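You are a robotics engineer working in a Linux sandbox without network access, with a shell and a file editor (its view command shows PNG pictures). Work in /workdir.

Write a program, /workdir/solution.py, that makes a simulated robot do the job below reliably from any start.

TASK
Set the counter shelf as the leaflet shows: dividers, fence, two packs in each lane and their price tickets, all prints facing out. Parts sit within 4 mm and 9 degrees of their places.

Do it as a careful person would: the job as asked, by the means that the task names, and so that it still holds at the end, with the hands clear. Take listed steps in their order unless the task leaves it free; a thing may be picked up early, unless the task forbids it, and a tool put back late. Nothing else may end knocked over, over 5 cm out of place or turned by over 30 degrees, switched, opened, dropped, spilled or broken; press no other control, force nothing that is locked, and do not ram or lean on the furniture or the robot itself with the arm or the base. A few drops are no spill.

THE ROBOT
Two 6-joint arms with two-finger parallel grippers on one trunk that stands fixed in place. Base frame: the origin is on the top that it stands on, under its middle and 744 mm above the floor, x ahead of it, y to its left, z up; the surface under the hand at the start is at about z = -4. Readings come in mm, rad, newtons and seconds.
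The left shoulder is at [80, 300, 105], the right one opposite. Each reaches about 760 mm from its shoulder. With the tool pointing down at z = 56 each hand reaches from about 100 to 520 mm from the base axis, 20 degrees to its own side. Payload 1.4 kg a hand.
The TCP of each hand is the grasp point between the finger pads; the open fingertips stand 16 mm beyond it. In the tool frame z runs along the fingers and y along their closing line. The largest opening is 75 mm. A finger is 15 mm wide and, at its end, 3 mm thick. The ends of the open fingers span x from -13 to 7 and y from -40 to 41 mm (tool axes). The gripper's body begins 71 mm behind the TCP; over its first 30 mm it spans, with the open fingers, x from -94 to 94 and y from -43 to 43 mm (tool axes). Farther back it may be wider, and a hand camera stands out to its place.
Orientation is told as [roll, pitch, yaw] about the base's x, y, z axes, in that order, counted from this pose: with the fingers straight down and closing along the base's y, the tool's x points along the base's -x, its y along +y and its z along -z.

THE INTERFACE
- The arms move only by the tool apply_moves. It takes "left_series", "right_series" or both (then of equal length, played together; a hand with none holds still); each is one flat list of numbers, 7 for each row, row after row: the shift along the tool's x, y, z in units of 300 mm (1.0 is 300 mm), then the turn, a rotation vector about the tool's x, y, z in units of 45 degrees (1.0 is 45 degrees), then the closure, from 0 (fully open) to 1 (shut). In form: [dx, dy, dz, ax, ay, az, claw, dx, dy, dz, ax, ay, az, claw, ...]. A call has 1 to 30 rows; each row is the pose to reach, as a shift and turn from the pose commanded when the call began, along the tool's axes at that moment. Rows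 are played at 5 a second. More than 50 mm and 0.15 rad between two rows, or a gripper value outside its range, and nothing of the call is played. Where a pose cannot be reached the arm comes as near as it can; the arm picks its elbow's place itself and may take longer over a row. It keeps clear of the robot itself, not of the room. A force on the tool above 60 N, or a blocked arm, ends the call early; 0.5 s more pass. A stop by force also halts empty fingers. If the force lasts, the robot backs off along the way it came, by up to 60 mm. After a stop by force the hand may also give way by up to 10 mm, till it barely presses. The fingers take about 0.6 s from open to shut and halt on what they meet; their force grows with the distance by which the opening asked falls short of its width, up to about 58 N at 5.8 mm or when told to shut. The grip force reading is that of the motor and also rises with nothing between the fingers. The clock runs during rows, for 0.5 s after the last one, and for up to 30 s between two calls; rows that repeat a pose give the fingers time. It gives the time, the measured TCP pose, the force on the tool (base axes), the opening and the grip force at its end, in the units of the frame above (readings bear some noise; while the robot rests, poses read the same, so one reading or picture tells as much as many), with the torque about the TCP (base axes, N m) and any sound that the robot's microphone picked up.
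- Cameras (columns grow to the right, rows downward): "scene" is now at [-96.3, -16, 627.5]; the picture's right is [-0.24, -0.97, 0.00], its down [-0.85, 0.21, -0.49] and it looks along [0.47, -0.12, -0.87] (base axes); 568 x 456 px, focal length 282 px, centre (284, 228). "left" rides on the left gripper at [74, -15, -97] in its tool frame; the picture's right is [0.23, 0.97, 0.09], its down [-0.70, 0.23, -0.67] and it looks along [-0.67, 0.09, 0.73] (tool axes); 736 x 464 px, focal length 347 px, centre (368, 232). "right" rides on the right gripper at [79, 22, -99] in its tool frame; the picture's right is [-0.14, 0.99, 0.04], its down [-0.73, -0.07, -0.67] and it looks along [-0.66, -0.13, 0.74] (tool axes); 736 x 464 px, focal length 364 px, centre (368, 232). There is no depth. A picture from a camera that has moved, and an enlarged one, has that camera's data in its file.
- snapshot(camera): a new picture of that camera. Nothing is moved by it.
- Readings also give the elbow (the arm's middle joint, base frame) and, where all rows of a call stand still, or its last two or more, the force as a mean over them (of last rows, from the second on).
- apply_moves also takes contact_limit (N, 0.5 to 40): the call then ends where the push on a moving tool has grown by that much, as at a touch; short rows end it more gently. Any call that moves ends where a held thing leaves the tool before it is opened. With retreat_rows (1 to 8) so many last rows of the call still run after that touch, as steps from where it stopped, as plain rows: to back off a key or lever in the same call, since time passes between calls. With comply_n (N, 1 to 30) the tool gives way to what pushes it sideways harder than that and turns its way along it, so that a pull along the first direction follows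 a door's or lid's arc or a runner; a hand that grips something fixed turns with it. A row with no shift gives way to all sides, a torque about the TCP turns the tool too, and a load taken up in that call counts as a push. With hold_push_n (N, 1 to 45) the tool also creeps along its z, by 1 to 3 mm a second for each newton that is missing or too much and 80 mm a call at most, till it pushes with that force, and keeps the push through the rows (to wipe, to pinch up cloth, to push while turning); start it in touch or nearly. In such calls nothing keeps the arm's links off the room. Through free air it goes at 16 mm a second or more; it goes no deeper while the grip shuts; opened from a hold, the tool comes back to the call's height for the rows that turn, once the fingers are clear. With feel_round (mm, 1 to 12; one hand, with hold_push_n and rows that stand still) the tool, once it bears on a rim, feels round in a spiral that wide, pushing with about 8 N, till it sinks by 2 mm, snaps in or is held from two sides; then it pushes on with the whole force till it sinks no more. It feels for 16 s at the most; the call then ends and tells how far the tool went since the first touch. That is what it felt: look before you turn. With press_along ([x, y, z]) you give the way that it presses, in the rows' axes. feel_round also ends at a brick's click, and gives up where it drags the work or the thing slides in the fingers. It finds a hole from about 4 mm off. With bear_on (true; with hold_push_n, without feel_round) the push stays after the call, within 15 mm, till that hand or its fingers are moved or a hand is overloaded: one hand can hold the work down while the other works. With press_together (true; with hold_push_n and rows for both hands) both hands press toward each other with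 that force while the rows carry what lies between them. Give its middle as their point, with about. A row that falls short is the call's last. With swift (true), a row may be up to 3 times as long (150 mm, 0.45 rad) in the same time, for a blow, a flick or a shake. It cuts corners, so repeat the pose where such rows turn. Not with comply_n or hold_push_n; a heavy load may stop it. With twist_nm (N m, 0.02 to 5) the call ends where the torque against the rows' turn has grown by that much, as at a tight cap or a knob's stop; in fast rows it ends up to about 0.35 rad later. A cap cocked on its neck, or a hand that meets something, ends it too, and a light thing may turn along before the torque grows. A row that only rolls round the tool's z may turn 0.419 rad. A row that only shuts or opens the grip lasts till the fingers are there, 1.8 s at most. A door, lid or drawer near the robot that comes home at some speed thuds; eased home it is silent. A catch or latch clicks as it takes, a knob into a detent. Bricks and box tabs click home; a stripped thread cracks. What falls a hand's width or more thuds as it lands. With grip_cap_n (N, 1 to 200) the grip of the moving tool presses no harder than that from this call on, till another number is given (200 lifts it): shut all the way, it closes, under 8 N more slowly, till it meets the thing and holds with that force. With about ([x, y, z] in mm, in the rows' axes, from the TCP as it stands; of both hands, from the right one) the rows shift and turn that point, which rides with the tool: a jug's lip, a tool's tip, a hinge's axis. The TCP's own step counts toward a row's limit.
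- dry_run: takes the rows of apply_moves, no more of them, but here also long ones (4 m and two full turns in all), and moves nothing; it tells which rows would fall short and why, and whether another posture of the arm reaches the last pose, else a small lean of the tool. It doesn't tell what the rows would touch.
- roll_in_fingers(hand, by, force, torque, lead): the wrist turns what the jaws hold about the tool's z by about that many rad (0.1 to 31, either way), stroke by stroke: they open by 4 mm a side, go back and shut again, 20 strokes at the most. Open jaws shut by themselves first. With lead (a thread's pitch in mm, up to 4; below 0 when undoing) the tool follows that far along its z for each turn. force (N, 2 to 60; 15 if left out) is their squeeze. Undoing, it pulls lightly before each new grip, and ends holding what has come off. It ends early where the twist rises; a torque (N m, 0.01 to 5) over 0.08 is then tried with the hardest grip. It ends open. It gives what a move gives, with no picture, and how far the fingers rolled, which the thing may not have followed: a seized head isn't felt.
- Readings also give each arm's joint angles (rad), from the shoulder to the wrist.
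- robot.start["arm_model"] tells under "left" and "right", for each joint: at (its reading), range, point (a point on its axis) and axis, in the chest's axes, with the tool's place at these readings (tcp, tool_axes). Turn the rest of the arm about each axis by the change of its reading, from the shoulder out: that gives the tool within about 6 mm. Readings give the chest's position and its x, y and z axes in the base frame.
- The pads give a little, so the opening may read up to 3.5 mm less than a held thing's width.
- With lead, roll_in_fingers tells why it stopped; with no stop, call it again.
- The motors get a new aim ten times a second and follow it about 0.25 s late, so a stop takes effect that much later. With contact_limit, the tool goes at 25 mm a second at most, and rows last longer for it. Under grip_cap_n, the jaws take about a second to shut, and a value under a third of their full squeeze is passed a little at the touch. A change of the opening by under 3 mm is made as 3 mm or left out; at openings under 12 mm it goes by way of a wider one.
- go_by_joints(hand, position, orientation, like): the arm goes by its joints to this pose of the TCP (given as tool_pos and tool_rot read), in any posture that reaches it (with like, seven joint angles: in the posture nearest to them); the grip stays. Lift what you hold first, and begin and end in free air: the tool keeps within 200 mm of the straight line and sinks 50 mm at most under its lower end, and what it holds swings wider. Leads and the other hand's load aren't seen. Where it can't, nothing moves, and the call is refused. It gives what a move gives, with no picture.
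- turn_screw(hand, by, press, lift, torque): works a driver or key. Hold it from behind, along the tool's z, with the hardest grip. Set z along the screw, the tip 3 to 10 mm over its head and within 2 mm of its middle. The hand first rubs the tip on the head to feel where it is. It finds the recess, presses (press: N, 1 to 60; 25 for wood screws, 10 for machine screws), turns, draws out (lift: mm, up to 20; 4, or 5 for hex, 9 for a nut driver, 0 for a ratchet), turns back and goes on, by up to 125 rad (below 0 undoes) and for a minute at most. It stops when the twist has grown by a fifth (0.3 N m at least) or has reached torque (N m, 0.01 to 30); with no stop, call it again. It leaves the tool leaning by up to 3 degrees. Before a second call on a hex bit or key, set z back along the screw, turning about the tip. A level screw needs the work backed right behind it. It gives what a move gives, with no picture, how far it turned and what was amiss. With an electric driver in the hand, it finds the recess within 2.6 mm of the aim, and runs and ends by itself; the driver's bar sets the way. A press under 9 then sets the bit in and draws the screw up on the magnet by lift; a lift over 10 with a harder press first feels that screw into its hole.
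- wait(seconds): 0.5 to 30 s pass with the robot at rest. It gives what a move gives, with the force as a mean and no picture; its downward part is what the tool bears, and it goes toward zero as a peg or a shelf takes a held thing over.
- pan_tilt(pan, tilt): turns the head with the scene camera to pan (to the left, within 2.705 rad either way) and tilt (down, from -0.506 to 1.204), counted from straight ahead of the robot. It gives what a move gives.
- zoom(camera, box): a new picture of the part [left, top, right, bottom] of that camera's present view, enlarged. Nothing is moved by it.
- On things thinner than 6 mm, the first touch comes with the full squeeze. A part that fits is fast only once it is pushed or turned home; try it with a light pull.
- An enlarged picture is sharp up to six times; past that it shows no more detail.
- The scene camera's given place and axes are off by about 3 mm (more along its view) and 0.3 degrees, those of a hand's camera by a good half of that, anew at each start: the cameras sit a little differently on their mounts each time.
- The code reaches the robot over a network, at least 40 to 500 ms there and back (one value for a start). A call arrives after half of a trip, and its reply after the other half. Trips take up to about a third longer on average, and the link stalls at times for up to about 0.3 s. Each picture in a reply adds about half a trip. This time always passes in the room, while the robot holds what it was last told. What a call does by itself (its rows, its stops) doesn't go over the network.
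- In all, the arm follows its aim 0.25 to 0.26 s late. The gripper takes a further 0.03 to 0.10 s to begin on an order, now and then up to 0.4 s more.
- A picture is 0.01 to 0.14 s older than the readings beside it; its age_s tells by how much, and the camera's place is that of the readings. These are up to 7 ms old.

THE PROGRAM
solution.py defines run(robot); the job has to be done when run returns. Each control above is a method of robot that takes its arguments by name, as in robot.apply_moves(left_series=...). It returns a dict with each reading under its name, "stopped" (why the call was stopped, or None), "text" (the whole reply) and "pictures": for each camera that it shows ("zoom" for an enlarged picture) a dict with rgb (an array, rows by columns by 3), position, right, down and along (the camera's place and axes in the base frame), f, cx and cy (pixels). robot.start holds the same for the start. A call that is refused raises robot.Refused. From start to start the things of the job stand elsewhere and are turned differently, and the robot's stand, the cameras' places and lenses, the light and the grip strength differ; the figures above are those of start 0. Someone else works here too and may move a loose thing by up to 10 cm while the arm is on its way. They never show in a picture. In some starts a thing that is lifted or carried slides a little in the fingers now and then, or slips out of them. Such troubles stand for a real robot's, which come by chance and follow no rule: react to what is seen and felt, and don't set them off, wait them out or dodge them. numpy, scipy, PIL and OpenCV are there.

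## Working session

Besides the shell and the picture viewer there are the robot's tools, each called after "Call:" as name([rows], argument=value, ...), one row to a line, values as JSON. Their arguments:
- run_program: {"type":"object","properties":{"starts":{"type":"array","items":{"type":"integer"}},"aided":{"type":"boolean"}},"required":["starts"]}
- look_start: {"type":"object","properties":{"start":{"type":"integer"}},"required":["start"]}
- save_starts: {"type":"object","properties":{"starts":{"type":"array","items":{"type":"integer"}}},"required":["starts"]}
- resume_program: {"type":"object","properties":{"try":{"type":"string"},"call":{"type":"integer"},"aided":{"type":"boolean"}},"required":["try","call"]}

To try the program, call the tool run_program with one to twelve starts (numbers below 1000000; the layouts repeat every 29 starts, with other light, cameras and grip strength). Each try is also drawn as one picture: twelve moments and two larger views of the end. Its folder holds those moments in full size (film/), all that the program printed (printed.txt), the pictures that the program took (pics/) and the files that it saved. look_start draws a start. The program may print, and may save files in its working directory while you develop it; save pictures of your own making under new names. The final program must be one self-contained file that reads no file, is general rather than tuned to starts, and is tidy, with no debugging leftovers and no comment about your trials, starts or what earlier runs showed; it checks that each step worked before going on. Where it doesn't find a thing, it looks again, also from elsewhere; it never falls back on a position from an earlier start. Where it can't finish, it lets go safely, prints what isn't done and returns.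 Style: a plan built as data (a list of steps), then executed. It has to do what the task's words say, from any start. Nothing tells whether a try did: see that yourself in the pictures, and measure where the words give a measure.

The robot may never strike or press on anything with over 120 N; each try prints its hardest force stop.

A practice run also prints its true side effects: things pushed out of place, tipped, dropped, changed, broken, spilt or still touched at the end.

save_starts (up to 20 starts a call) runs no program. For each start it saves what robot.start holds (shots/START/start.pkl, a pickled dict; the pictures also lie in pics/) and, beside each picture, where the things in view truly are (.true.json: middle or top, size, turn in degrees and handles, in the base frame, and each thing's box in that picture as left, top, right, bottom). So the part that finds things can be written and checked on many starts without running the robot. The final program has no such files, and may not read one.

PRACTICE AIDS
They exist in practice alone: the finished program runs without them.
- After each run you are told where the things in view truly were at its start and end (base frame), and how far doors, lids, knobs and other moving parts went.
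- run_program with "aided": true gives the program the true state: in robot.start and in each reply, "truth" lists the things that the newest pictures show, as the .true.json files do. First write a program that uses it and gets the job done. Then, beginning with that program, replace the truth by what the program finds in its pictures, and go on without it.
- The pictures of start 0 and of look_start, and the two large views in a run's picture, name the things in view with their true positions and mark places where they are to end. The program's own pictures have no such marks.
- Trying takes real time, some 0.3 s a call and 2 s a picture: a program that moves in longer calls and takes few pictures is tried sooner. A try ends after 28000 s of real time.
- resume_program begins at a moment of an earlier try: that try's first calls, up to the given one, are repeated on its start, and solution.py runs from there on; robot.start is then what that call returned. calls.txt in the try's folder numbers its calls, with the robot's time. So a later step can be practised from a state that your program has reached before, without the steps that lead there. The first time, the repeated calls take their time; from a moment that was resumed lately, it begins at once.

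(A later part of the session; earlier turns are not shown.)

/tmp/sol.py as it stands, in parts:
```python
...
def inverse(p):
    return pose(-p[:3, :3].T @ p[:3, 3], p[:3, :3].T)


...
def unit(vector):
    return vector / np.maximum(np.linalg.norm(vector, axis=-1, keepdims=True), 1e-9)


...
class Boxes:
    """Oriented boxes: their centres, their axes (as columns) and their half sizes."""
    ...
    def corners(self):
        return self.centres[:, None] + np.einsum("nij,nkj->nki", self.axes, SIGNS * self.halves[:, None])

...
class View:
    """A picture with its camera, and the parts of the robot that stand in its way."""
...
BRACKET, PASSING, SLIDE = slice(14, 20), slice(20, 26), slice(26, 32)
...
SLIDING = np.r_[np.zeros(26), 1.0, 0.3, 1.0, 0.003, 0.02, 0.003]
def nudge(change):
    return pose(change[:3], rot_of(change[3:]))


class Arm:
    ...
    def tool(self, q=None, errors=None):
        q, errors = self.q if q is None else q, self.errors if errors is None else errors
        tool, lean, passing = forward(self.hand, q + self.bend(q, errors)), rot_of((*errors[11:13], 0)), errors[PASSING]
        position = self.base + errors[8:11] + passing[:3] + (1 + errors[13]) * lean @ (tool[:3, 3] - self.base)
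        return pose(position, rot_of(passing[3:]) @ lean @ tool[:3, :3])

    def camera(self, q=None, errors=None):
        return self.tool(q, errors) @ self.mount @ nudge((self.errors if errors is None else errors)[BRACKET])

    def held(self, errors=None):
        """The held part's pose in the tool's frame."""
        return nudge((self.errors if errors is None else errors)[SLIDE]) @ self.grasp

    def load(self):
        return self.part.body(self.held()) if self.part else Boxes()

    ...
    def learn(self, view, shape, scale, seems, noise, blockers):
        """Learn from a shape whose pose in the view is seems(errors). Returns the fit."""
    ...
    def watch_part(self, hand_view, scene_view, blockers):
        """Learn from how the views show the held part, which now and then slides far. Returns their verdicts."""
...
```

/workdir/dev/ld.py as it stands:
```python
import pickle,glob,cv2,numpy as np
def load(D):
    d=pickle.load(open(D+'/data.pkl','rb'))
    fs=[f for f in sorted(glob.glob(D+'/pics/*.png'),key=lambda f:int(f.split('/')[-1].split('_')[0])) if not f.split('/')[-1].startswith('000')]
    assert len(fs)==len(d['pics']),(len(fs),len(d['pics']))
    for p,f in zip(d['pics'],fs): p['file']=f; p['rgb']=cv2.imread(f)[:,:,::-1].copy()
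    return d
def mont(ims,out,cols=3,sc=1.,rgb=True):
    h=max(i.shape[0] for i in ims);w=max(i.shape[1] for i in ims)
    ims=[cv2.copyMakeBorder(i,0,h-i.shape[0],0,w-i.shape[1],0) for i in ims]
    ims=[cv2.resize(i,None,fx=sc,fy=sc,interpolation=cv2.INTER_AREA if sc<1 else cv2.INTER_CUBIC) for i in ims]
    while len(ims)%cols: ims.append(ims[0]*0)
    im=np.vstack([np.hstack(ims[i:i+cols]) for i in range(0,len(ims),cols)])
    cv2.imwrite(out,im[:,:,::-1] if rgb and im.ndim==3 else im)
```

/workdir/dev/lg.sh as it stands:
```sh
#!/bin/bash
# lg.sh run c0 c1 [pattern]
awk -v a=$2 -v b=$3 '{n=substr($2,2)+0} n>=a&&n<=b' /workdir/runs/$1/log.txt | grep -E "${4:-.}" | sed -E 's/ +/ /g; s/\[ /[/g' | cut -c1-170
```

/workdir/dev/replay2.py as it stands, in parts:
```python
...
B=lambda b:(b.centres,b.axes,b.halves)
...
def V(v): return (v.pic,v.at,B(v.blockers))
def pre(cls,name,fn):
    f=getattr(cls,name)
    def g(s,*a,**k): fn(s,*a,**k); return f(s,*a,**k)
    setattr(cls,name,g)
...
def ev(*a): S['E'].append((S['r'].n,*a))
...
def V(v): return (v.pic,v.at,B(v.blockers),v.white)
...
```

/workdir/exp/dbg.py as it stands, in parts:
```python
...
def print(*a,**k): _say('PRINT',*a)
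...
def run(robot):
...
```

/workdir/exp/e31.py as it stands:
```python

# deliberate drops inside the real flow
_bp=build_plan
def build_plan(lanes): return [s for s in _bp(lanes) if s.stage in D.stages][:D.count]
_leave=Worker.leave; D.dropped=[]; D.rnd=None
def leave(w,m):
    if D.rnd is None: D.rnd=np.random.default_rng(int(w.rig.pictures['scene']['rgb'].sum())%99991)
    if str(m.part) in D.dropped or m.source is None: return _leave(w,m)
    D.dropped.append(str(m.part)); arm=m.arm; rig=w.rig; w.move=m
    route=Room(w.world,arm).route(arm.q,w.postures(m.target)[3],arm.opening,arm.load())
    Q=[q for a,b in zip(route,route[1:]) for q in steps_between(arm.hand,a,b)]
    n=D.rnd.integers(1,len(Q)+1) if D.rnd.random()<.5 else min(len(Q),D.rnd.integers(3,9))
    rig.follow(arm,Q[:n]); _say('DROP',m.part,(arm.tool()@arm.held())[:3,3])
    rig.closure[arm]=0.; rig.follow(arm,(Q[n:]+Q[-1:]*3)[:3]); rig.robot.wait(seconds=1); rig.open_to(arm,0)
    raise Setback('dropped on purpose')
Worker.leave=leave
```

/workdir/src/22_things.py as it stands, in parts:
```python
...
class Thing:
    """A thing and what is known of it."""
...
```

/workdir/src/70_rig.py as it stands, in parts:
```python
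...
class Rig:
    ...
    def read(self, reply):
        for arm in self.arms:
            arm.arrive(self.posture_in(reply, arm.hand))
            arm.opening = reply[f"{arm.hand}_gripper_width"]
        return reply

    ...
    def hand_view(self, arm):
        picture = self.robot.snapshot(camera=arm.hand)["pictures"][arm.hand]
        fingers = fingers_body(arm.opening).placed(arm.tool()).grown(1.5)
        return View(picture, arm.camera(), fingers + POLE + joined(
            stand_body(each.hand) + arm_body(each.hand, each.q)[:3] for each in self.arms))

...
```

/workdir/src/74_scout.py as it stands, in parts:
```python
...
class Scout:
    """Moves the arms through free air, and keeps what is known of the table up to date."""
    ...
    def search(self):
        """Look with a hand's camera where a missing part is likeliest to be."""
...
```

Call:
run_program(starts=[1,6], aided=true)

```text
start 1: the program ran to its end; ended at 759 s after 553 calls; force stops 0; side effects: none; picture: runs/035_start1/film.png
truly, at the start (base frame, mm): counter shelf middle [345.0, -63.0, 66.0], turned 129.0 degrees; shelf divider middle [191.0, 231.0, 30.0], turned -84.0 degrees; shelf divider middle [205.0, 202.0, 30.0], turned -87.0 degrees; shelf divider middle [202.0, 162.0, 30.0], turned -91.0 degrees; front fence middle [189.0, -67.0, 24.0], turned -84.0 degrees; tape pack middle [243.0, -467.0, 40.0], turned -40.0 degrees; tape pack middle [346.0, -390.0, 40.0], turned 125.0 degrees; red price ticket middle [267.0, -279.0, 24.0], turned 96.0 degrees; crayon box middle [260.0, 356.0, 48.0], turned -76.0 degrees; crayon box middle [393.0, 164.0, 48.0], turned -61.0 degrees; yellow price ticket middle [229.0, -277.0, 24.0], turned -70.0 degrees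; chalk box middle [456.0, -416.0, 44.0], turned 70.0 degrees; chalk box middle [295.0, 192.0, 44.0], turned 162.0 degrees; blue price ticket middle [256.0, -372.0, 24.0], turned 98.0 degrees; glue stick pack middle [410.0, 266.0, 46.0], turned 112.0 degrees; glue stick pack middle [484.0, -248.0, 46.0], turned -80.0 degrees
truly, at the end (base frame, mm): counter shelf middle [345.0, -63.0, 66.0], turned 129.0 degrees; shelf divider middle [202.0, 162.0, 30.0], turned -91.0 degrees; front fence middle [188.0, -67.0, 24.0], turned -84.0 degrees; tape pack middle [378.0, -173.0, 56.0], turned 130.0 degrees; tape pack middle [485.0, -316.0, 27.0], turned -123.0 degrees; red price ticket middle [267.0, -279.0, 24.0], turned 96.0 degrees; crayon box middle [332.0, -118.0, 65.0], turned 129.0 degrees; crayon box middle [138.0, -49.0, 19.0], turned -172.0 degrees; yellow price ticket middle [229.0, -277.0, 24.0], turned -70.0 degrees; chalk box middle [456.0, -416.0, 44.0], turned 70.0 degrees; chalk box middle [289.0, -63.0, 61.0], turned 129.0 degrees; glue stick pack middle [466.0, 202.0, 50.0], turned 144.0 degrees; glue stick pack middle [245.0, -11.0, 63.0], turned 129.0 degrees
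cpu 108 calls 549
judge 4 []

start 6: the program ran to its end; ended at 2284 s after 1266 calls; force stops 0; side effects: lane glue is still touched; picture: runs/035_start6/film.png
truly, at the start (base frame, mm): counter shelf middle [301.0, -35.0, 63.0], turned -97.0 degrees; shelf divider middle [250.0, 266.0, 28.0], turned -97.0 degrees; shelf divider middle [232.0, 240.0, 28.0], turned -86.0 degrees; shelf divider middle [249.0, 184.0, 28.0], turned -97.0 degrees; front fence middle [181.0, -24.0, 22.0], turned -97.0 degrees; tape pack middle [3.0, -126.0, 38.0], turned -103.0 degrees; tape pack middle [332.0, -415.0, 38.0], turned 94.0 degrees; red price ticket middle [174.0, -324.0, 22.0], turned 77.0 degrees; crayon box middle [502.0, 265.0, 46.0], turned 57.0 degrees; crayon box middle [417.0, -41.0, 46.0], turned 92.0 degrees; yellow price ticket middle [175.0, -237.0, 22.0], turned -103.0 degrees; chalk box middle [380.0, 265.0, 42.0], turned -121.0 degrees; chalk box middle [355.0, 152.0, 42.0], turned 150.0 degrees; blue price ticket middle [201.0, -328.0, 22.0], turned 83.0 degrees; glue stick pack middle [412.0, -162.0, 44.0], turned -140.0 degrees; glue stick pack middle [313.0, -256.0, 44.0], turned -128.0 degrees
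truly, at the end (base frame, mm): counter shelf middle [302.0, -35.0, 63.0], turned -97.0 degrees; shelf divider middle [248.0, 184.0, 28.0], turned -97.0 degrees; front fence middle [181.0, -29.0, 22.0], turned -96.0 degrees; tape pack middle [359.0, 61.0, 54.0], turned -97.0 degrees; tape pack middle [474.0, -424.0, 25.0], turned 15.0 degrees; crayon box middle [350.0, -7.0, 62.0], turned -97.0 degrees; chalk box middle [210.0, 148.0, 25.0], turned 70.0 degrees; chalk box middle [341.0, -75.0, 58.0], turned -97.0 degrees; glue stick pack middle [278.0, -433.0, 71.0], turned -119.0 degrees; glue stick pack middle [306.0, -136.0, 53.0], turned -97.0 degrees; orange price ticket middle [209.0, -256.0, 22.0], turned -95.0 degrees; leaflet middle [570.0, -84.0, 123.0], turned -97.0 degrees
cpu 234 calls 1262
judge 3 ['orange pack ([-3.5, -27.7, -6.7], 0.0, 73)']
```

```bash
cd /workdir; for s in 1 6; do echo == $s; grep -E "MOVE|HUNT|anyhow|PRINT|DROP|STEP|STOP" runs/035_start$s/log.txt | grep -v -E "on purpose|slipped" | sed "s/array(//; s/, 'y'.*//" | cut -c8-150 | head -75; done
```

```text
== 1
c48 MOVE red pack ('right', 'shelf', 1.6, [350.0, -393.0], [382.0, -174.0], 'z', [0.0, 0.0, -1.0]
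c62 DROP red pack [ 417.4 -281.4  197.8]
c72   anyhow red pack 2 0.69 [ 491. -319.   22.] ERR [ 0.4 -0.1 -0.7] t90
c75   anyhow red pack 3 0.83 [ 490. -318.   22.] ERR [ 1.   0.2 -0.8] t90
c75 HUNT red pack ([ 490., -318.,   22.]), [-1.0, 0.0, 0.0]) top 0.0 front 0.0 ERR [ 1.1  0.3 -0.8] t90
c77 MOVE red pack ('right', 'shelf', 2.7, [246.0, -469.0], [382.0, -174.0], 'z', [0.0, -0.17, -0.98]
c112 STEP pack red True
c116 MOVE blue pack ('left', 'shelf', 0.9, [303.0, 195.0], [294.0, -64.0], 'z', [0.0, 0.34, -0.94]
c134 MOVE blue pack ('left', 'shelf', 0.9, [303.0, 195.0], [294.0, -64.0], 'z', [0.0, 0.34, -0.94]
c148 DROP blue pack [303.1 170.  137.9]
c158   anyhow blue pack 2 0.88 [307. 167.  41.] ERR [0.4 0.1 0.7] t0
c161   anyhow blue pack 3 0.86 [307. 167.  41.] ERR [0.3 0.1 0.9] t0
c161 HUNT blue pack ([307., 167.,  41.]), [-0.0, -0.0, 1.0]) top 2.1 front 2.0 ERR [0.3 0.1 0.8] t0
c161 MOVE blue pack ('left', 'shelf', 1.2, [307.0, 167.0], [294.0, -64.0], 'z', [0.0, 0.57, -0.82]
c196 STEP pack blue True
c198 MOVE orange pack ('left', 'shelf', 0.9, [418.0, 268.0], [250.0, -9.0], 'z', [0.0, 0.0, -1.0]
c212 DROP orange pack [445.  242.1 141.5]
c222   anyhow orange pack 2 0.85 [475. 203.  47.] ERR [-0.1  0.4  0.5] t50
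c224   anyhow orange pack 3 0.82 [475. 203.  46.] ERR [ 0.1 -0.2 -0.2] t50
c224 HUNT orange pack ([475., 203.,  46.]), [0.76, 0.01, 0.65]) top 1.1 front 1.2 ERR [ 0.2 -0.2 -0.2] t50
c239 MOVE orange pack ('right', 'relay', 4.0, [492.0, -250.0], [368.0, -288.0], 'z', [0.0, 0.0, -1.0]
c272 MOVE orange pack ('right', 'shelf', 0.9, [368.0, -288.0], [250.0, -9.0], 'z', [0.0, 0.0, -1.0]
c307 STEP pack orange True
c325 MOVE yellow pack ('left', 'relay', 3.3, [401.0, 166.0], [128.0, 16.0], 'z', [0.0, 0.17, -0.98]
c340 DROP yellow pack [132.4  30.8 132. ]
c350   anyhow yellow pack 2 0.92 [143. -47.  16.] ERR [ 0.6 -0.4  0.6] t90
c353   anyhow yellow pack 3 0.91 [143. -47.  16.] ERR [ 0.6 -0.3  0.8] t90
c353 HUNT yellow pack ([143., -47.,  16.]), [0.0, -1.0, -0.0]) top 3.0 front 5.0 ERR [ 0.6 -0.3  0.7] t90
c395 MOVE yellow pack ('left', 'relay', 3.6, [268.0, 360.0], [112.0, 48.0], 'z', [0.0, 0.0, -1.0]
c508 MOVE yellow pack ('right', 'shelf', 0.8, [112.0, 46.0], [338.0, -119.0], 'z', [0.0, 0.0, -1.0]
c543 STEP pack yellow True
c549 PRINT The shelf is set as the leaflet shows.
== 6
c60 MOVE red pack ('right', 'shelf', 2.2, [336.0, -411.0], [361.0, 70.0], 'z', [0.0, 0.17, -0.98]
c74 DROP red pack [ 409.9 -366.   166.3]
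c84   anyhow red pack 2 0.86 [ 481. -420.   20.] ERR [-0.8  3.2 -2.6] t90
c86   anyhow red pack 3 0.7 [ 480. -421.   22.] ERR [ 0.4  1.8 -0.9] t90
c86 HUNT red pack ([ 480., -421.,   22.]), [1.0, 0.0, -0.0]) top 3.9 front 2.5 ERR [ 0.4  1.9 -0.9] t90
c99 MOVE red pack ('right', 'shelf', 3.7, [2.0, -121.0], [361.0, 70.0], 'z', [0.0, 0.57, -0.82]
c139 MOVE red pack ('left', 'shelf', 1.3, [356.0, 72.0], [361.0, 70.0], 'z', [0.0, 0.47, -0.88]
c158 MOVE red pack ('left', 'shelf', 1.3, [356.0, 72.0], [361.0, 70.0], 'z', [0.0, 0.47, -0.88]
c192 STEP pack red True
c196 MOVE blue pack ('left', 'shelf', 0.9, [383.0, 276.0], [344.0, -68.0], 'z', [0.0, 0.57, -0.82]
c210 DROP blue pack [371.3 120.2 213.2]
c220   anyhow blue pack 2 0.72 [212. 157.  23.] ERR [ 0.7 -1.   0.3] t90
c222   anyhow blue pack 3 0.82 [212. 157.  22.] ERR [ 0.2 -0.4 -0.6] t90
c222 HUNT blue pack ([212., 157.,  22.]), [1.0, -0.0, 0.0]) top 0.1 front 0.3 ERR [ 0.1 -0.4 -0.6] t90
c245 MOVE blue pack ('left', 'shelf', 0.9, [360.0, 162.0], [344.0, -68.0], 'z', [0.0, 0.47, -0.88]
c282 STEP pack blue True
c287 MOVE orange pack ('right', 'shelf', 0.7, [317.0, -252.0], [336.0, -137.0], 'z', [0.0, 0.34, -0.94]
c301 DROP orange pack [ 291.1 -214.3  121.9]
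c311   anyhow orange pack 2 0.76 [ 285. -207.   42.] ERR [ 0.3  0.4 -0.5] t0
c313   anyhow orange pack 3 0.87 [ 286. -207.   41.] ERR [ 0.2  1.  -1. ] t0
c313 HUNT orange pack ([ 286., -207.,   41.]), [-0.0, 0.0, 1.0]) top 2.7 front 2.0 ERR [ 0.2  0.9 -0.9] t0
c313 MOVE orange pack ('right', 'shelf', 1.2, [286.0, -207.0], [336.0, -137.0], 'z', [0.0, 0.66, -0.75]
c337 PRINT Setback: the orange pack is not seen in the fingers.
c343 PRINT Setback: the orange pack is not seen in the fingers.
c448 PRINT Setback: the orange pack doesn't go into its place.
c546 PRINT Setback: the orange pack didn't stay where it was put.
c546 STEP pack orange False
c553   anyhow orange pack 2 0.83 [ 308. -130.   50.] ERR [ 0.7 -0.5  0.7] t65
c556   anyhow orange pack 3 0.86 [ 308. -130.   50.] ERR [ 0.8 -0.5  0.3] t65
c556 HUNT orange pack ([ 308., -130.,   50.]), [0.01, -0.91, 0.42]) top 4.5 front 5.8 ERR [ 0.8 -0.5  0.3] t65
c566 MOVE yellow pack ('left', 'relay', 3.8, [508.0, 276.0], [160.0, 576.0], 'z', [0.17, 0.0, -0.98]
c583 DROP yellow pack [234.6 561.8 181.3]
c593   anyhow yellow pack 2 0.55 [172. 532.  23.] ERR [-1.8 -2.   0.2] t90
c595   anyhow yellow pack 3 0.45 [170. 532.  25.] ERR [-1.7 -3.2  2. ] t90
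c597   anyhow yellow pack 4 0.47 [170. 532.  26.] ERR [-2.  -3.5  2.6] t90
c600   anyhow yellow pack 5 0.45 [170. 532.  26.] ERR [-2.1 -3.4  2.9] t90
c603   anyhow yellow pack 6 0.4 [170. 532.  26.] ERR [-2.1 -3.5  3. ] t90
c603 HUNT yellow pack False top 0.0 front 0.0 
c661 MOVE yellow pack ('right', 'relay', 4.7, [421.0, -34.0], [320.0, -448.0], 'z', [0.34, 0.0, -0.94]
c695 MOVE yellow pack ('right', 'shelf', 0.7, [320.0, -447.0], [353.0, 1.0], 'z', [0.0, 0.57, -0.82]
c732 STEP pack yellow True
c739 MOVE orange pack ('right', 'relay', 4.7, [416.0, -156.0], [320.0, -448.0], 'z', [0.0, 0.17, -0.98]
c774 MOVE orange pack ('right', 'shelf', 2.1, [320.0, -449.0], [336.0, -137.0], 'z', [0.0, 0.34, -0.94]
c870 PRINT Setback: the orange pack doesn't go into its place.
c878 PRINT Setback: something holds the right arm back.
c885 PRINT Setback: something holds the right arm back.
c892 PRINT Setback: something holds the right arm back.
c899 PRINT Setback: something holds the right arm back.
c922 STEP pack orange False
c930 MOVE orange pack ('right', 'shelf', 3.0, [321.0, -448.0], [336.0, -137.0], 'z', [0.0, 0.66, -0.75]
c991 PRINT Setback: something holds the right arm back.
c1021 PRINT Setback: something holds the right arm back.
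c1106 PRINT Setback: the orange pack doesn't go into its place.
c1150 PRINT Setback: something holds the right arm back.
c1236 PRINT Setback: the orange pack doesn't go into its place.
c1242 PRINT Setback: the right arm can't reach.
c1247 PRINT Setback: the right arm can't reach.
c1252 PRINT Setback: the right arm can't reach.
c1257 PRINT Setback: the right arm can't reach.
c1262 PRINT Setback: the right arm can't reach.
c1262 STEP pack orange False
c1262 PRINT Not done: orange pack (back row).
```

```bash
cd /workdir && dev/lg.sh 035_start6 313 360 | cut -c1-200; dev/lg.sh 035_start6 1225 1243 | cut -c1-200;  dev/lg.sh 035_start6 122 139 'hold|refit' | cut -c1-200
```

```text
 530 c313 locate r True s0.77/2249 [-0.1 1.2 1.1 -0.5 -0. -0.1]
 530 c313 anyhow orange pack 3 0.87 [286. -207. 41.] ERR [0.2 1. -1. ] t0
 530 c313 refit fence True #106 s0.81/633 [-0.2 -0.3 -0.3 -0.1 0. 0.1] front 0.0 False ERR [1.2 -0.3 -1. ] t0
 530 c313 refit orange pack True #107 s0.87/451 [-0.1 -0. 0.1 0. -0. -0.1] front 0.0 top 0.0 False ERR [0.2 0.9 -0.9] t0
 530 c313 refit orange pack True #108 s0.85/362 [-0.1 0.6 0. 0. -0. 0.3] front 1.5 False ERR [-0.5 0.3 -1.2] t0
 530 c313 refit yellow pack True #109 s0.80/278 [0.1 0.4 -0.3 0. -0. -0.4] front 0.0 False ERR [-0.3 -0.3 -0.7] t0
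 530 c313 refit red ticket True #110 s0.84/173 [-0.3 0.2 0.2 -0. -0. 0.1] front 0.0 False ERR [0.6 1.5 -0.5] t0
 530 c313 refit orange ticket True #111 s0.80/251 [-0.2 0.2 -0. -0. -0. -0.4] front 1.1 False 
 530 c313 refit yellow ticket True #112 s0.89/198 [-0.3 0.1 0.1 -0. 0. -0.3] front 1.1 False ERR [0.8 0.2 -0.6] t0
 530 c313 refit blue ticket True #113 s0.81/107 [-0.1 -0.1 -0.1 -0. -0. 0.1] front 0.6 False ERR [1.1 0.9 -0.9] t0
 530 c313 HUNT orange pack (array([286., -207., 41.]), [-0.0, 0.0, 1.0]) top 2.7 front 2.0 ERR [0.2 0.9 -0.9] t0
 530 c313 MOVE orange pack ('right', 'shelf', 1.2, [286.0, -207.0], [336.0, -137.0], 'z', [0.0, 0.66, -0.75], 'y', [-1.0, 0.0, 0.0])
 544 c316 locate r True s0.79/445 [1.8 -0.5 1.8 0.1 -0.1 0.3]
 547 c317 open 62.3 62.7 0.1
 547 c318 locate r True s0.78/422 [0.4 -1.2 -0.1 -0.1 0.1 0. ]
 547 c318 refit orange pack True #115 s0.86/111 [0.3 -1. -0.1 0. 0. -0.4] front 2.0 top 2.7 False ERR [1.2 1.4 -1. ] t0
 550 c319 glide 4 off [0.9 -0.9 0.9] trim [0.6 -0.4 0.3]
 550 c320 locate r True s0.73/417 [0.6 -0.4 0.4 -0. 0. -0.1]
 550 c320 refit orange pack True #116 s0.89/120 [0.3 -0.1 0.3 0. 0. -0.1] front 3.9 top 2.7 False ERR [1.2 1.7 -0.8] t0
 555 c321 glide 8 off [0.3 -0.3 1.5] trim [0.4 -0.1 0.2]
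 555 c322 locate r True s0.66/354 [0.1 -0.3 0.2 -0. -0. 0. ]
 555 c322 refit orange pack True #117 s0.88/129 [-0.1 0.4 0.2 -0. 0. -0.1] front 7.9 top 2.7 False ERR [0.9 1.6 -0.6] t0
 557 c323 open 0 52.1 10.0
 561 c324 glide 6 off [-0. 0.8 0. ] trim [0.3 -0.1 1.2]
 564 c329 locate r True s0.88/344 [1.5 -1. -0. 0.1 0. -0.1]
 564 c331 locate r True s0.89/349 [0.9 -0.4 0.4 0.1 -0. -0.1]
 564 c331 shelf r None #118 s0.81/55 [0.1 -0. 0.3 0. -0. -0. ]
 564 c331 part [True, True] [3. 0.1 1.4 -0. 0.9 -0.1]
 564 c331 hold pack [4.4 0.1 1.8 -0. 1.1 -0.1] foot [21.9 -25.4 71.4 -1.3 -0.7 -0. ] ERR [0.8 0.6 13.5] t1 F [-2.3, -2.3, -2.9]
 570 c332 glide 10 off [0.7 -5.3 14.4] trim [0.3 -0.3 1.2]
 570 c334 locate r True s0.86/296 [0.1 -0. -1.8 -0. 0.1 -0. ]
 570 c334 shelf r None #119 s0.35/49 [-0. 0. -0.1 -0. 0. 0. ]
 570 c334 part [False, True] [2.5 -0.9 0.9 0.3 0.8 -0.4]
 570 c334 hold pack [3.9 -0.9 1.3 0.3 1. -0.4] foot [8. 4.7 70.5 2.2 -1. -0.1] ERR [0.2 8.2 12.6] t8 F [-1.6, 0.1, 5.6]
 574 c335 glide 5 off [4.1 -3.6 15. ] trim [0.1 3.4 -1. ]
 574 c337 locate r True s0.90/290 [0.1 0.6 -2. 0.1 0.1 0.1]
 574 c337 shelf r None #120 s0.36/48 [-0. 0. -0.1 -0. 0. -0. ]
 574 c337 part [False, False] [2.6 -0.8 0.9 0.3 0.9 -0.4]
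 574 c337 hold pack [4. -0.8 1.4 0.3 1.1 -0.4] foot [4.9 8.9 70.5 3. -1.1 -0.5] ERR [-1.6 8.9 12.6] t11 F [-0.5, -0.6, 6.2]
 574 c337 PRINT Setback: the orange pack is not seen in the fingers.
 576 c341 locate r True s0.87/361 [0.5 -0.4 0.3 -0.1 -0.1 -0.1]
 576 c343 locate r True s0.87/361 [0.3 -0.2 0.2 -0. -0.1 -0.1]
 576 c343 shelf r None #121 s0.90/54 [0. -0. 0.1 0. -0. -0. ]
 576 c343 part [False, False] [2.5 -0.8 0.9 0.3 0.8 -0.4]
 576 c343 hold pack [3.9 -0.8 1.4 0.3 1. -0.4] foot [16.9 -25.8 65.2 -2.1 -2.1 0.3] ERR [-0.5 11.5 12.3] t17 F [1.1, 1.0, -2.7]
 576 c343 PRINT Setback: the orange pack is not seen in the fingers.
 578 c347 locate r True s0.87/367 [0.5 -1.1 -0.4 -0.1 -0. -0.1]
 578 c349 locate r True s0.88/367 [0.4 -0.8 -0.4 -0.1 -0. -0.1]
 578 c349 shelf r None #122 s0.85/55 [-0. 0. -0.2 -0. 0. 0. ]
 578 c349 part [False, True] [2.4 -1. 0.8 0.5 0.9 -0.4]
 578 c349 hold pack [3.7 -1.1 1.2 0.5 1.1 -0.4] foot [15.4 -29.4 64.6 -2.5 -2.1 0.3] ERR [0.6 11.7 12.7] t17 F [0.1, 1.3, -1.5]
 584 c350 glide 8 off [-5.2 -2. 2.4] trim [-2.7 5. -1. ]
 584 c352 locate r True s0.89/348 [0.5 0.7 -0.2 0.2 0.1 -0. ]
 584 c352 shelf r None #123 s0.89/48 [0. -0. -0. 0. -0. -0.]
 584 c352 part [False, True] [2.4 -1.1 0.9 0.6 0.8 -0.4]
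 584 c352 hold pack [3.8 -1.1 1.3 0.6 0.9 -0.4] foot [6.8 -4.2 56.7 0.4 -2.4 0.2] ERR [0.3 22.4 8.9] t30 F [-1.7, -0.1, 2.5]
 587 c353 glide 2 off [-3.3 3.8 -4.8] trim [1. 5. -1.]
 587 c355 locate r True s0.84/370 [0.5 -0.7 0.3 -0.1 -0. -0.1]
 587 c355 shelf r None #124 s0.69/58 [0. -0. 0.1 0. -0. -0. ]
 587 c355 part [False, True] [2.3 -1. 0.9 0.6 0.7 -0.4]
 587 c355 hold pack [3.7 -1. 1.4 0.6 0.9 -0.4] foot [-2.2 -5.7 49. -1.2 -1.1 0.3] ERR [1.2 24.3 8.3] t34 F [0.6, 2.1, 1.2]
 590 c356 glide 2 off [-0.3 2.9 -3.8] trim [3.1 2.4 0. ]
 590 c358 locate r True s0.84/362 [0.8 1. 0.2 -0. -0.1 0.1]
 590 c358 shelf r None #125 s0.75/58 [0. 0. 0. 0. -0. -0.]
 590 c358 part [False, True] [2.2 -1. 0.9 0.6 0.7 -0.4]
 590 c358 hold pack [3.6 -1. 1.3 0.6 0.9 -0.4] foot [-1.5 -2. 50.2 -0.9 -0.6 0.3] ERR [0.7 24.4 8.5] t33 F [0.6, 0.1, -1.3]
 594 c359 glide 2 off [1.7 0.6 -0.5] trim [3.2 0.6 0.7]
 2242 c1226 locate r None #392 s0.70/9 [0.1 -0. -0.2 -0. 0. -0. ]
 2242 c1226 shelf r None #393 s0.69/9 [0.1 -0. -0.2 -0. 0. -0. ]
 2242 c1226 part [True, None] [-7.7 0.2 -2.5 -0.5 47.8 -1.4]
 2242 c1226 hold pack [-7.9 0.2 -3.1 -0.5 48.2 -1.4] foot [-4.7 2. 71.2 1.3 2.9 -0.6] ERR [-2.4 -0.1 -0.8] t3 F [-1.2, 0.3, 4.6]
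 2246 c1227 glide 5 off [-0.1 -0.8 16. ] trim [-1.6 -3.1 -1. ]
 2246 c1229 locate r None #394 s0.28/10 [0.1 -0. -0.4 -0. 0. -0. ]
 2246 c1229 shelf r None #395 s0.23/10 [0. -0. -0.1 -0. 0. -0. ]
 2246 c1229 part [True, None] [-7.8 0.2 -2.5 -0.5 48. -1.4]
 2246 c1229 hold pack [-7.9 0.2 -3. -0.5 48.3 -1.4] foot [-4.5 2.6 70.7 1.8 2.6 -0.3] ERR [-1.5 0.3 -1.3] t3 F [-1.3, 1.0, 5.4]
 2250 c1230 glide 5 off [-0.3 0.2 16.1] trim [-1.6 -2.9 -1. ]
 2250 c1232 locate r None #396 s0.64/10 [0.2 -0. -0.5 -0. 0. -0. ]
 2250 c1232 shelf r None #397 s0.26/10 [0.1 0. -0.2 -0. 0. -0. ]
 2250 c1232 part [True, None] [-7.9 0.2 -2.4 -0.5 48.1 -1.4]
 2250 c1232 hold pack [-8. 0.2 -3. -0.5 48.4 -1.4] foot [-5.5 2.4 70.8 1.9 2.6 -0.2] ERR [-1.5 0.1 -1.1] t3 F [0.0, 0.7, 4.2]
 2254 c1233 glide 5 off [0.1 0.4 16.6] trim [-1.5 -2.9 -1. ]
 2254 c1235 locate r None #398 s0.65/9 [0.1 -0. -0.4 -0. 0. -0. ]
 2254 c1235 shelf r None #399 s0.56/9 [0.1 0. -0.3 -0. 0. -0. ]
 2254 c1235 part [True, None] [-7.9 0.2 -2.4 -0.5 48.1 -1.4]
 2254 c1235 hold pack [-8. 0.2 -3. -0.5 48.5 -1.4] foot [-6.1 2.9 71.3 1.9 2.9 -0.2] ERR [-1.8 0.5 -0.6] t3 F [-0.5, 0.8, 4.6]
 2259 c1236 glide 11 off [1. 0.7 26.5] trim [-1.5 -3. -1. ]
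 2259 c1236 PRINT Setback: the orange pack doesn't go into its place.
 2266 c1237 glide 19 off [-2.5 -4.3 -9.5] trim [-1.5 -3. -1. ]
 2270 c1240 locate r True s0.85/201 [0.9 0.4 0.7 -0.1 -0.1 -0. ]
 2270 c1241 locate r True s0.86/201 [0.4 0.3 0.2 -0.1 -0. -0. ]
 2270 c1242 part [True, True] [-8.4 0.2 -2.3 -0.8 49.6 -1.4]
 2270 c1242 hold pack [-8.6 0.2 -2.9 -0.8 49.9 -1.4] foot [3.6 -74. 45. -50.9 -0. 1.1] ERR [0.9 0.7 -0.6] t52 F [0.7, 1.7, -1.4]
 2270 c1242 PRINT Setback: the right arm can't reach.
 193 c124 hold pack [-1.8 -0. 2.7 -0. -0.6 -0. ] foot [-1.4 -0.5 57.2 -0.1 0.5 0.2] ERR [0.4 3.1 -1.6] t5 F [0.4, 1.4, -1.6]
 211 c131 hold pack [-1.8 0. 2.9 0. -0.5 0. ] foot [0.3 0.3 2. -0.2 0.1 -0. ] ERR [-0.1 2.6 -2.2] t5 F [-0.3, -1.4, -1.3]
 211 c133 hold pack [-1.8 0. 3. 0. -0.4 0. ] foot [0.3 0.5 2.1 -0. 0.1 -0. ] ERR [-0. 2.7 -2.1] t5 F [-0.3, -1.4, -1.3]
 218 c137 refit red pack True #35 s0.75/72 [-5.2 1.6 0. 0. -0. 2.6] front 1.9 [-105.1 39.1 56.1 0. 0. 2.6] ERR [0.5 -0.8 -0.2] t0
```

```bash
cd /workdir && cat dev/m.py; cat dev/rp.py; cat dev/replay2.py | head -50; ls runs/035_start6 | grep -E "f0(29|3[0-3])|f11[6-9]"; python dev/m.py 035_start6 2 0.9 117 118 31 32
```

```text
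import sys,glob; sys.path.insert(0,'/workdir/dev')
from ld import *
D=glob.glob('/workdir/runs/'+sys.argv[1])[0]; cols=int(sys.argv[2]); sc=float(sys.argv[3]); fs=[]
for n in sys.argv[4:]:
    if '_start' in n: D=glob.glob('/workdir/runs/'+n)[0]
    else: fs+=sorted(glob.glob(f'{D}/f{int(n):03d}*.jpg' if n.isdigit() else f'{D}/{n}'))
ims=[cv2.imread(f) for f in fs]
for i,f in zip(ims,fs): cv2.putText(i,f.split('start')[-1],(4,18),0,.6,(0,0,255),2)
mont(ims,'/workdir/v/a.png',cols,sc,False)
import sys,pickle,glob
def replies(run):
    f=open(glob.glob('/workdir/runs/'+run)[0]+'/replies.pkl','rb'); out={}
    while True:
        try: e=pickle.load(f)
        except EOFError: return out
        out[e[0]]=e
if __name__=='__main__':
    R=replies(sys.argv[1])
    for c in sys.argv[2:]:
        e=R[int(c)]; print(c,e[1],[l[:420] for l in e[3]['text'].splitlines() if not l.startswith(('left_','right_','chest','head','time'))], e[3].get('right_joint angles'),e[3].get('left_joint angles'))
"""replay.py srcdir run... : replays a run through its own sources and stores the filter's events"""
import sys,glob,pickle,json,os,cv2,numpy as np
os.chdir('/workdir')
for f in sorted(glob.glob(sys.argv[1]+'/*.py')): exec(compile(open(f).read(),f,'exec'))
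class Fake:
    class Refused(Exception): pass
    def __init__(s,run):
        s.R=[]; f=open(f'runs/{run}/replies.pkl','rb')
        try:
            while 1: s.R.append(pickle.load(f))
        except EOFError: pass
        s.F=sorted(glob.glob(f'runs/{run}/pics/*.png'),key=lambda f:int(f.split('/')[-1].split('_')[0]))[3:]; s.n=0
        p=f'runs/{run}/start.pkl'; s.start=pickle.load(open(p if os.path.exists(p) else f"shots/{run.split('start')[1]}/start.pkl",'rb'))
    def __getattr__(s,name):
        def g(**k):
            s.n,n,k0,r,P=s.R.pop(0); assert n==name,(s.n,n,name)
            for c,p in P.items():
                p['file']=s.F.pop(0); assert c in p['file'],(c,p['file']); p['rgb']=cv2.imread(p['file'])[:,:,::-1]
            return {**r,'pictures':P}
        return g
B=lambda b:(b.centres,b.axes,b.halves)
def W(): return [(t.kind,t.colour,t.at,t.scale,t.seat is not None) for t in S['w'].world.known]
def V(v): return (v.pic,v.at,B(v.blockers))
def pre(cls,name,fn):
    f=getattr(cls,name)
    def g(s,*a,**k): fn(s,*a,**k); return f(s,*a,**k)
    setattr(cls,name,g)
S={}
def ev(*a): S['E'].append((S['r'].n,*a))
pre(View,'__init__',lambda s,p,*a,**k:setattr(s,'pic',{a:b for a,b in p.items() if a!='rgb'}))
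pre(Worker,'__init__',lambda s,*a:S.update(w=s))
def V(v): return (v.pic,v.at,B(v.blockers),v.white)
_refit=Scout.refit
def refit(s,part,views,*a,**k):
    r=_refit(s,part,views,*a,**k); ev('refit',r,(part.kind,part.colour,part.at,part.scale,part.seat is not None,part.front),[V(v) for v in views],B(bodies(s.world.known,[part]))); return r
Scout.refit=refit
pre(World,'take_in_parts',lambda s,v:ev('take_in',V(v),W(),B(s.walls)))
for name in sys.argv[2:]:
    S.update(E=[],r=Fake(name))
    try: run(S['r'])
    except AssertionError as e: print('diverged',e)
    pickle.dump(S['E'],open(f'runs/{name}/events.pkl','wb')); print(name,S['r'].n,len(S['E']))
f029re0.jpg
f030loc0.jpg
f031loc0.jpg
f032loc0.jpg
f033loc0.jpg
f116re0.jpg
f117re0.jpg
f118loc0.jpg
f119loc0.jpg
```

View /workdir/v/a.png

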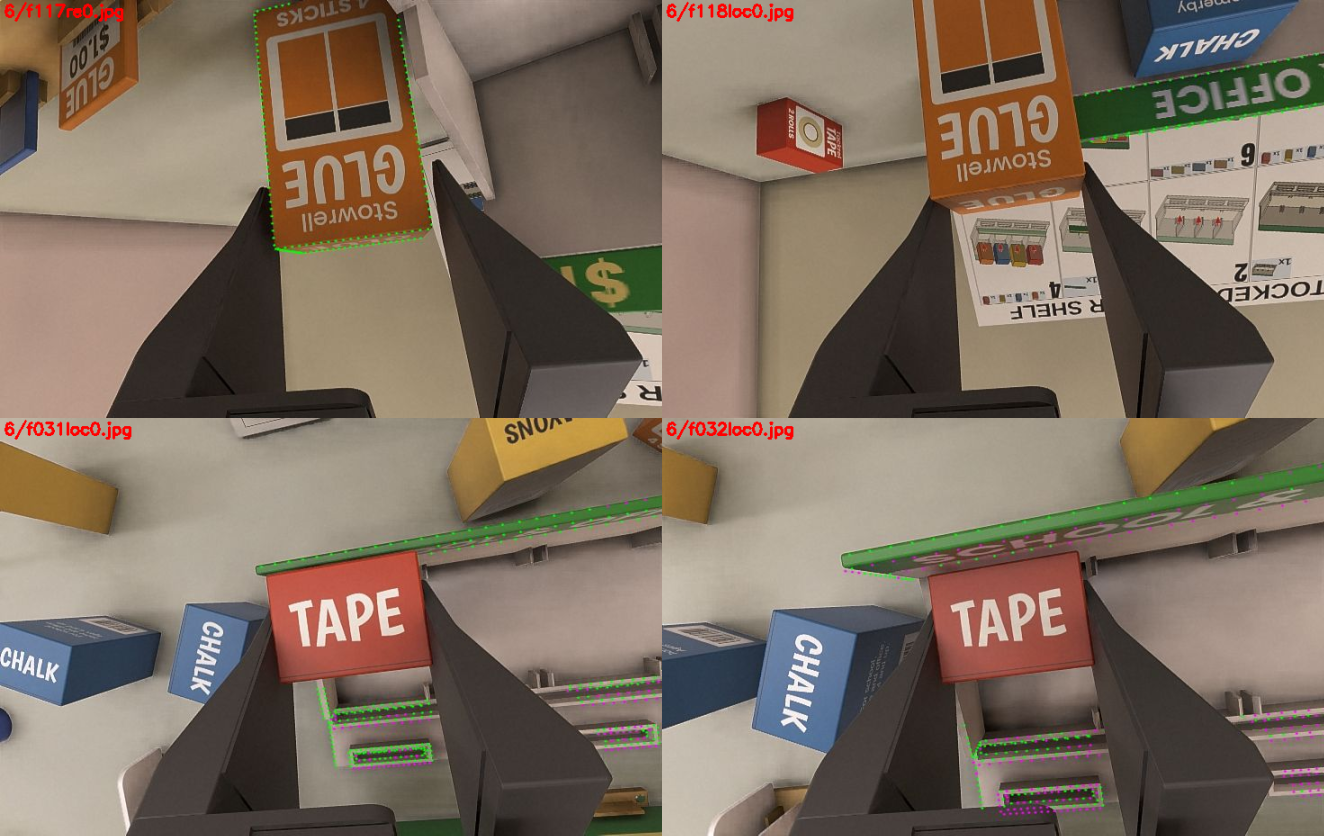

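```bash
cd /workdir && cp -r src dev/old/src_035 && python - <<'E'
s=open('dev/replay2.py').read()
i=s.index('_refit=Scout.refit'); j=s.index('for name in sys.argv[2:]')
s=s[:i]+'''pre(Arm,'watch_part',lambda s,h,c,b:ev('hold',{k:(v.copy() if hasattr(v,'copy') else v) for k,v in vars(s).items() if k not in('is_allowed','part')},(s.part.kind,s.part.colour,None,s.part.scale),V(h),V(c),B(b)))
'''+s[j:].replace('events.pkl','holds.pkl').replace("    try: run(","""    if name.startswith('035'):
        class D: stages=['back row']; count=4
        _say=lambda *a:0
        exec(open('exp/e31.py').read())
    try: run(""")
open('dev/replay3.py','w').write(s)
E
export OMP_NUM_THREADS=1 OPENBLAS_NUM_THREADS=1; (timeout 550 python dev/replay3.py dev/old/src_035 035_start6 2>&1 | tail -2; timeout 300 python dev/replay3.py dev/old/src_032 032_start46 2>&1 | tail -2 )& timeout 570 python dev/replay3.py dev/old/src_032 032_start30 032_start40 2>&1 | grep -v Setback | tail -4; wait
```

```text
The shelf is set as the leaflet shows.
032_start30 2056 67
The shelf is set as the leaflet shows.
032_start40 1659 71
Not done: orange pack (back row).
035_start6 1262 179
The shelf is set as the leaflet shows.
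032_start46 1086 64
```

```bash
cd /workdir && python - <<'E'
import re,glob,numpy as np
for f in sorted(glob.glob('runs/0[23][0-9]_*/log.txt')):
    if f<'runs/026': continue
    first=False; out=[]
    for l in open(f):
        if ' open 0 ' in l: first=True; prev=np.zeros(6)
        m=re.search(r'(c\d+)\s+part \[.*?\] \[(.*?)\]',l)
        if m: sl=np.array(m[2].split(),float)
        m=re.search(r'(c\d+)\s+hold (\w+) .*ERR \[(.*?)\] t(\d+)',l)
        if m and first:
            e=np.array(m[3].split(),float); first=False
            if np.linalg.norm(sl[:3])>3 or abs(sl[4])>4 or 3<np.linalg.norm(e)<40: out.append(f'{m[1]}{m[2][0]} {sl[0]:.0f},{sl[2]:.0f},{sl[4]:.0f}° e{np.linalg.norm(e):.0f}')
    if out: print(f[5:-8],'|'.join(out))
E
cat > dev/h1.py <<'E'
from lib import *
def mkv(v):
    p=dict(v[0]); p['rgb']=cv2.imread(p['file'])[:,:,::-1]; w=View(p,v[1],Boxes(*v[2])); w.white=v[3]; return w
def mka(e):
    a=object.__new__(Arm); vars(a).update({k:(v.copy() if hasattr(v,'copy') else v) for k,v in e[2].items()}); a.part=Thing(*e[3]); return a
if __name__=='__main__':
  R={}; rnd=np.random.default_rng(0); t0=time.time()
  for run in sys.argv[1:]:
    for e in pickle.load(open(f'runs/{run}/holds.pkl','rb'))[::2]:
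        h,c,B=mkv(e[4]),mkv(e[5]),Boxes(*e[6]); a=mka(e); ref=a.load().corners()
        for kind in('none','shift','turn','both'):
            a=mka(e); g=unit(-a.tool()[2,:3]*(1,0,1)); d=np.zeros(6)
            if kind in('shift','both'): d[:3]=g*rnd.uniform(5,14 if a.part.kind=='pack' else 10)
            if kind in('turn','both'): d[4]=rnd.choice([-1,1])*rnd.uniform(.09,.3)
            a.grasp=nudge(-d)@a.grasp; v=a.watch_part(h,c,B)
            err=np.linalg.norm(a.load().corners()-ref,axis=2).max(); R.setdefault((a.part.kind,kind),[]).append((err,False in v and True not in v))
  for k in sorted(R):
    A=np.array(R[k]); print(k[0][:4],k[1],len(A),'bad',int(((A[:,0]>4)&(A[:,1]==0)).sum()),'unseen',int(A[:,1].sum()),end=' | ' if k[1]!='turn' else '\n')
  print(round(time.time()-t0))
E
export OMP_NUM_THREADS=1 OPENBLAS_NUM_THREADS=1; python dev/h1.py 032_start30 032_start40 032_start46
```

```text
divi both 18 bad 11 unseen 7 | divi none 18 bad 0 unseen 0 | divi shift 18 bad 6 unseen 1 | divi turn 18 bad 14 unseen 2
fenc both 5 bad 3 unseen 0 | fenc none 5 bad 0 unseen 0 | fenc shift 5 bad 1 unseen 0 | fenc turn 5 bad 0 unseen 0
pack both 59 bad 41 unseen 4 | pack none 59 bad 2 unseen 0 | pack shift 59 bad 38 unseen 1 | pack turn 59 bad 29 unseen 1
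tick both 20 bad 16 unseen 4 | tick none 20 bad 0 unseen 0 | tick shift 20 bad 4 unseen 1 | tick turn 20 bad 14 unseen 4
35Traceback (most recent call last):
  File "<stdin>", line 12, in <module>
NameError: name 'sl' is not defined. Did you mean: 'l'?
```

```bash
cd /workdir && cat > dev/slides.py <<'E'
import re,glob,sys,numpy as np
for f in sorted(glob.glob('runs/0*/log.txt')):
    if f<'runs/'+sys.argv[1]: continue
    first=False; out=[]; sl=np.zeros(6)
    for l in open(f):
        if ' open 0 ' in l: first=True
        m=re.search(r'(c\d+)\s+part .*\[([-\d. ]*)\]',l)
        if m: sl=np.array(m[2].split(),float)
        m=re.search(r'(c\d+)\s+hold (\w+) .*ERR \[(.*?)\] t(\d+)',l)
        if m and first:
            e=np.array(m[3].split(),float); first=False
            if np.linalg.norm(sl[:3])>3 or abs(sl[4])>4 or 3<np.linalg.norm(e)<40: out.append(f'{m[1]}{m[2][0]} {sl[0]:.0f},{sl[2]:.0f},{sl[4]:.0f}° e{np.linalg.norm(e):.0f}')
    if out: print(f[5:-8],'|'.join(out))
E
python dev/slides.py 026
```

```text
026_start10 c150d -1,1,0° e4
026_start3 c694t 0,0,0° e3
026_start5 c68d -0,0,-0° e4
031_start14 c638p 0,-0,-0° e4|c782p -0,-0,0° e3|c853p -2,-2,0° e4|c928p -0,-0,0° e4
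031_start4 c714p 0,0,0° e4
032_start29 c1010p 2,3,-0° e1|c1135p 2,5,-2° e0
032_start30 c1764p 2,7,2° e1
032_start35 c659d 1,-2,-0° e5|c1187p 1,4,1° e1
032_start40 c628p -0,-0,0° e4|c1070p -0,0,0° e3|c1234p 0,-0,-0° e4
032_start41 c403p -0,0,-0° e6|c930p 0,6,-2° e1|c993p -0,4,-0° e1|c1779t 1,3,-2° e2
032_start44 c1810p -0,-0,0° e3
032_start46 c132d 0,0,-0° e5|c296p 0,-0,-0° e4|c660p 0,0,-0° e5|c733p 2,6,-3° e1
032_start47 c904p -5,-5,-0° e0
032_start48 c185d 0,0,0° e4|c416p -1,0,1° e7|c648p 0,-0,0° e4|c812p 3,4,-0° e1
032_start53 c684p -0,-0,-0° e4
035_start6 c121p -1,3,-0° e4|c331p 3,1,1° e14|c681p 2,6,4° e3|c757p 1,7,-0° e2
```

```bash
cd /workdir && cat > dev/h2.py <<'E'
from h1 import *
def hyps(self,hand_view,scene_view,blockers):
    def in_scene(errors): return self.tool(None, errors) @ self.held(errors)
    def in_hand(errors): return hand_view.at @ inverse(self.camera(None, errors)) @ in_scene(errors)
    errors, covariance, out = self.errors, self.covariance, []; g=unit(-self.tool()[2,:3]*(1,0,1))
    for drop,turn,slide in [(0,0,.3),(0,0,4.)]+[(d,t,2.5) for d in (0,6,12) for t in (0,-.12,.12,-.24,.24)]:
        self.errors, self.covariance = errors.copy(), covariance + np.diag(slide * SLIDING) ** 2
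        self.errors[SLIDE]+=(*g*drop,0,turn,0)
        fits = [self.learn(view, self.part.shape, self.part.scale, seems, noise, blockers) for view, seems, noise in ((hand_view, in_hand, 0.3), (scene_view, in_scene, 0.6))]
        out.append((self.load().corners(),fits[0].support,fits[0].seen,fits[1].support,fits[1].seen,*(self.errors-errors)[SLIDE][[0,2,4]]))
    return out
R=[]; rnd=np.random.default_rng(0); k0=int(sys.argv[1])
for run in sys.argv[2:]:
    for e in pickle.load(open(f'runs/{run}/holds.pkl','rb'))[k0::2]:
        h,c,B=mkv(e[4]),mkv(e[5]),Boxes(*e[6]); a=mka(e); a.watch_part(h,c,B); ref=a.load().corners()
        for kind in('none','shift','turn','both'):
            a=mka(e); g=unit(-a.tool()[2,:3]*(1,0,1)); d=np.zeros(6)
            if kind in('shift','both'): d[:3]=g*rnd.uniform(4,14 if a.part.kind=='pack' else 10)
            if kind in('turn','both'): d[4]=rnd.choice([-1,1])*rnd.uniform(.07,.3)
            a.grasp=nudge(-d)@a.grasp
            R.append((a.part.kind,kind,run,e[0],np.array([(np.linalg.norm(o[0]-ref,axis=2).max(),*o[1:]) for o in hyps(a,h,c,B)])))
pickle.dump(R,open(f'dev/cache/h2_{k0}.pkl','wb'))
E
export OMP_NUM_THREADS=1 OPENBLAS_NUM_THREADS=1; time (for k in 0 1; do python dev/h2.py $k 032_start30 032_start40 032_start46 & done; wait); cat > dev/h3.py <<'E'
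import pickle,numpy as np
R=sum((pickle.load(open(f'dev/cache/h2_{k}.pkl','rb')) for k in (0,1)),[])
def ev(name,f):
    T={}
    for p,k,run,c,A in R: T.setdefault(k,{}).setdefault(p[0],[]).append(A[np.argmax(f(A)),0]>4)
    print(name,' | '.join(k+' '+' '.join(f'{p}{sum(v)}/{len(v)}' for p,v in T[k].items()) for k in T))
S=lambda A:(A[:,1]*A[:,2]+A[:,3]*A[:,4])/(A[:,2]+A[:,4]+20)
ev('oracle',lambda A:-A[:,0])
for r in (.12,.06,.03,0): ev(r,lambda A:S(A)-r*(np.arange(len(A))>0))
size=lambda A:np.linalg.norm(A[:,5:]*(1,1,60),axis=1)
for r,s in ((.02,.003),(.02,.005),(.04,.003)): ev((r,s),lambda A:S(A)-r*(np.arange(len(A))>0)-s*size(A))
E
python dev/h3.py
```

```text
oracle none d0/34 f0/12 p0/118 t0/38 | shift d0/34 f0/12 p0/118 t0/38 | turn d1/34 f0/12 p4/118 t0/38 | both d1/34 f0/12 p3/118 t0/38
0.12 none d3/34 f0/12 p0/118 t0/38 | shift d4/34 f0/12 p7/118 t6/38 | turn d4/34 f0/12 p8/118 t0/38 | both d5/34 f0/12 p8/118 t3/38
0.06 none d3/34 f0/12 p3/118 t0/38 | shift d3/34 f0/12 p5/118 t4/38 | turn d4/34 f0/12 p8/118 t0/38 | both d5/34 f0/12 p8/118 t3/38
0.03 none d3/34 f0/12 p4/118 t0/38 | shift d3/34 f0/12 p5/118 t3/38 | turn d4/34 f0/12 p8/118 t0/38 | both d5/34 f0/12 p8/118 t3/38
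0 none d3/34 f0/12 p4/118 t0/38 | shift d3/34 f0/12 p5/118 t3/38 | turn d4/34 f0/12 p8/118 t0/38 | both d5/34 f0/12 p8/118 t3/38
(0.02, 0.003) none d3/34 f0/12 p2/118 t0/38 | shift d3/34 f0/12 p6/118 t4/38 | turn d3/34 f0/12 p7/118 t0/38 | both d5/34 f0/12 p8/118 t3/38
(0.02, 0.005) none d3/34 f0/12 p2/118 t0/38 | shift d3/34 f0/12 p6/118 t4/38 | turn d3/34 f0/12 p7/118 t1/38 | both d5/34 f0/12 p8/118 t3/38
(0.04, 0.003) none d3/34 f0/12 p2/118 t0/38 | shift d3/34 f0/12 p6/118 t4/38 | turn d3/34 f0/12 p7/118 t0/38 | both d5/34 f0/12 p8/118 t3/38
real	4m7.952s
user	7m56.241s
sys	0m0.649s
```

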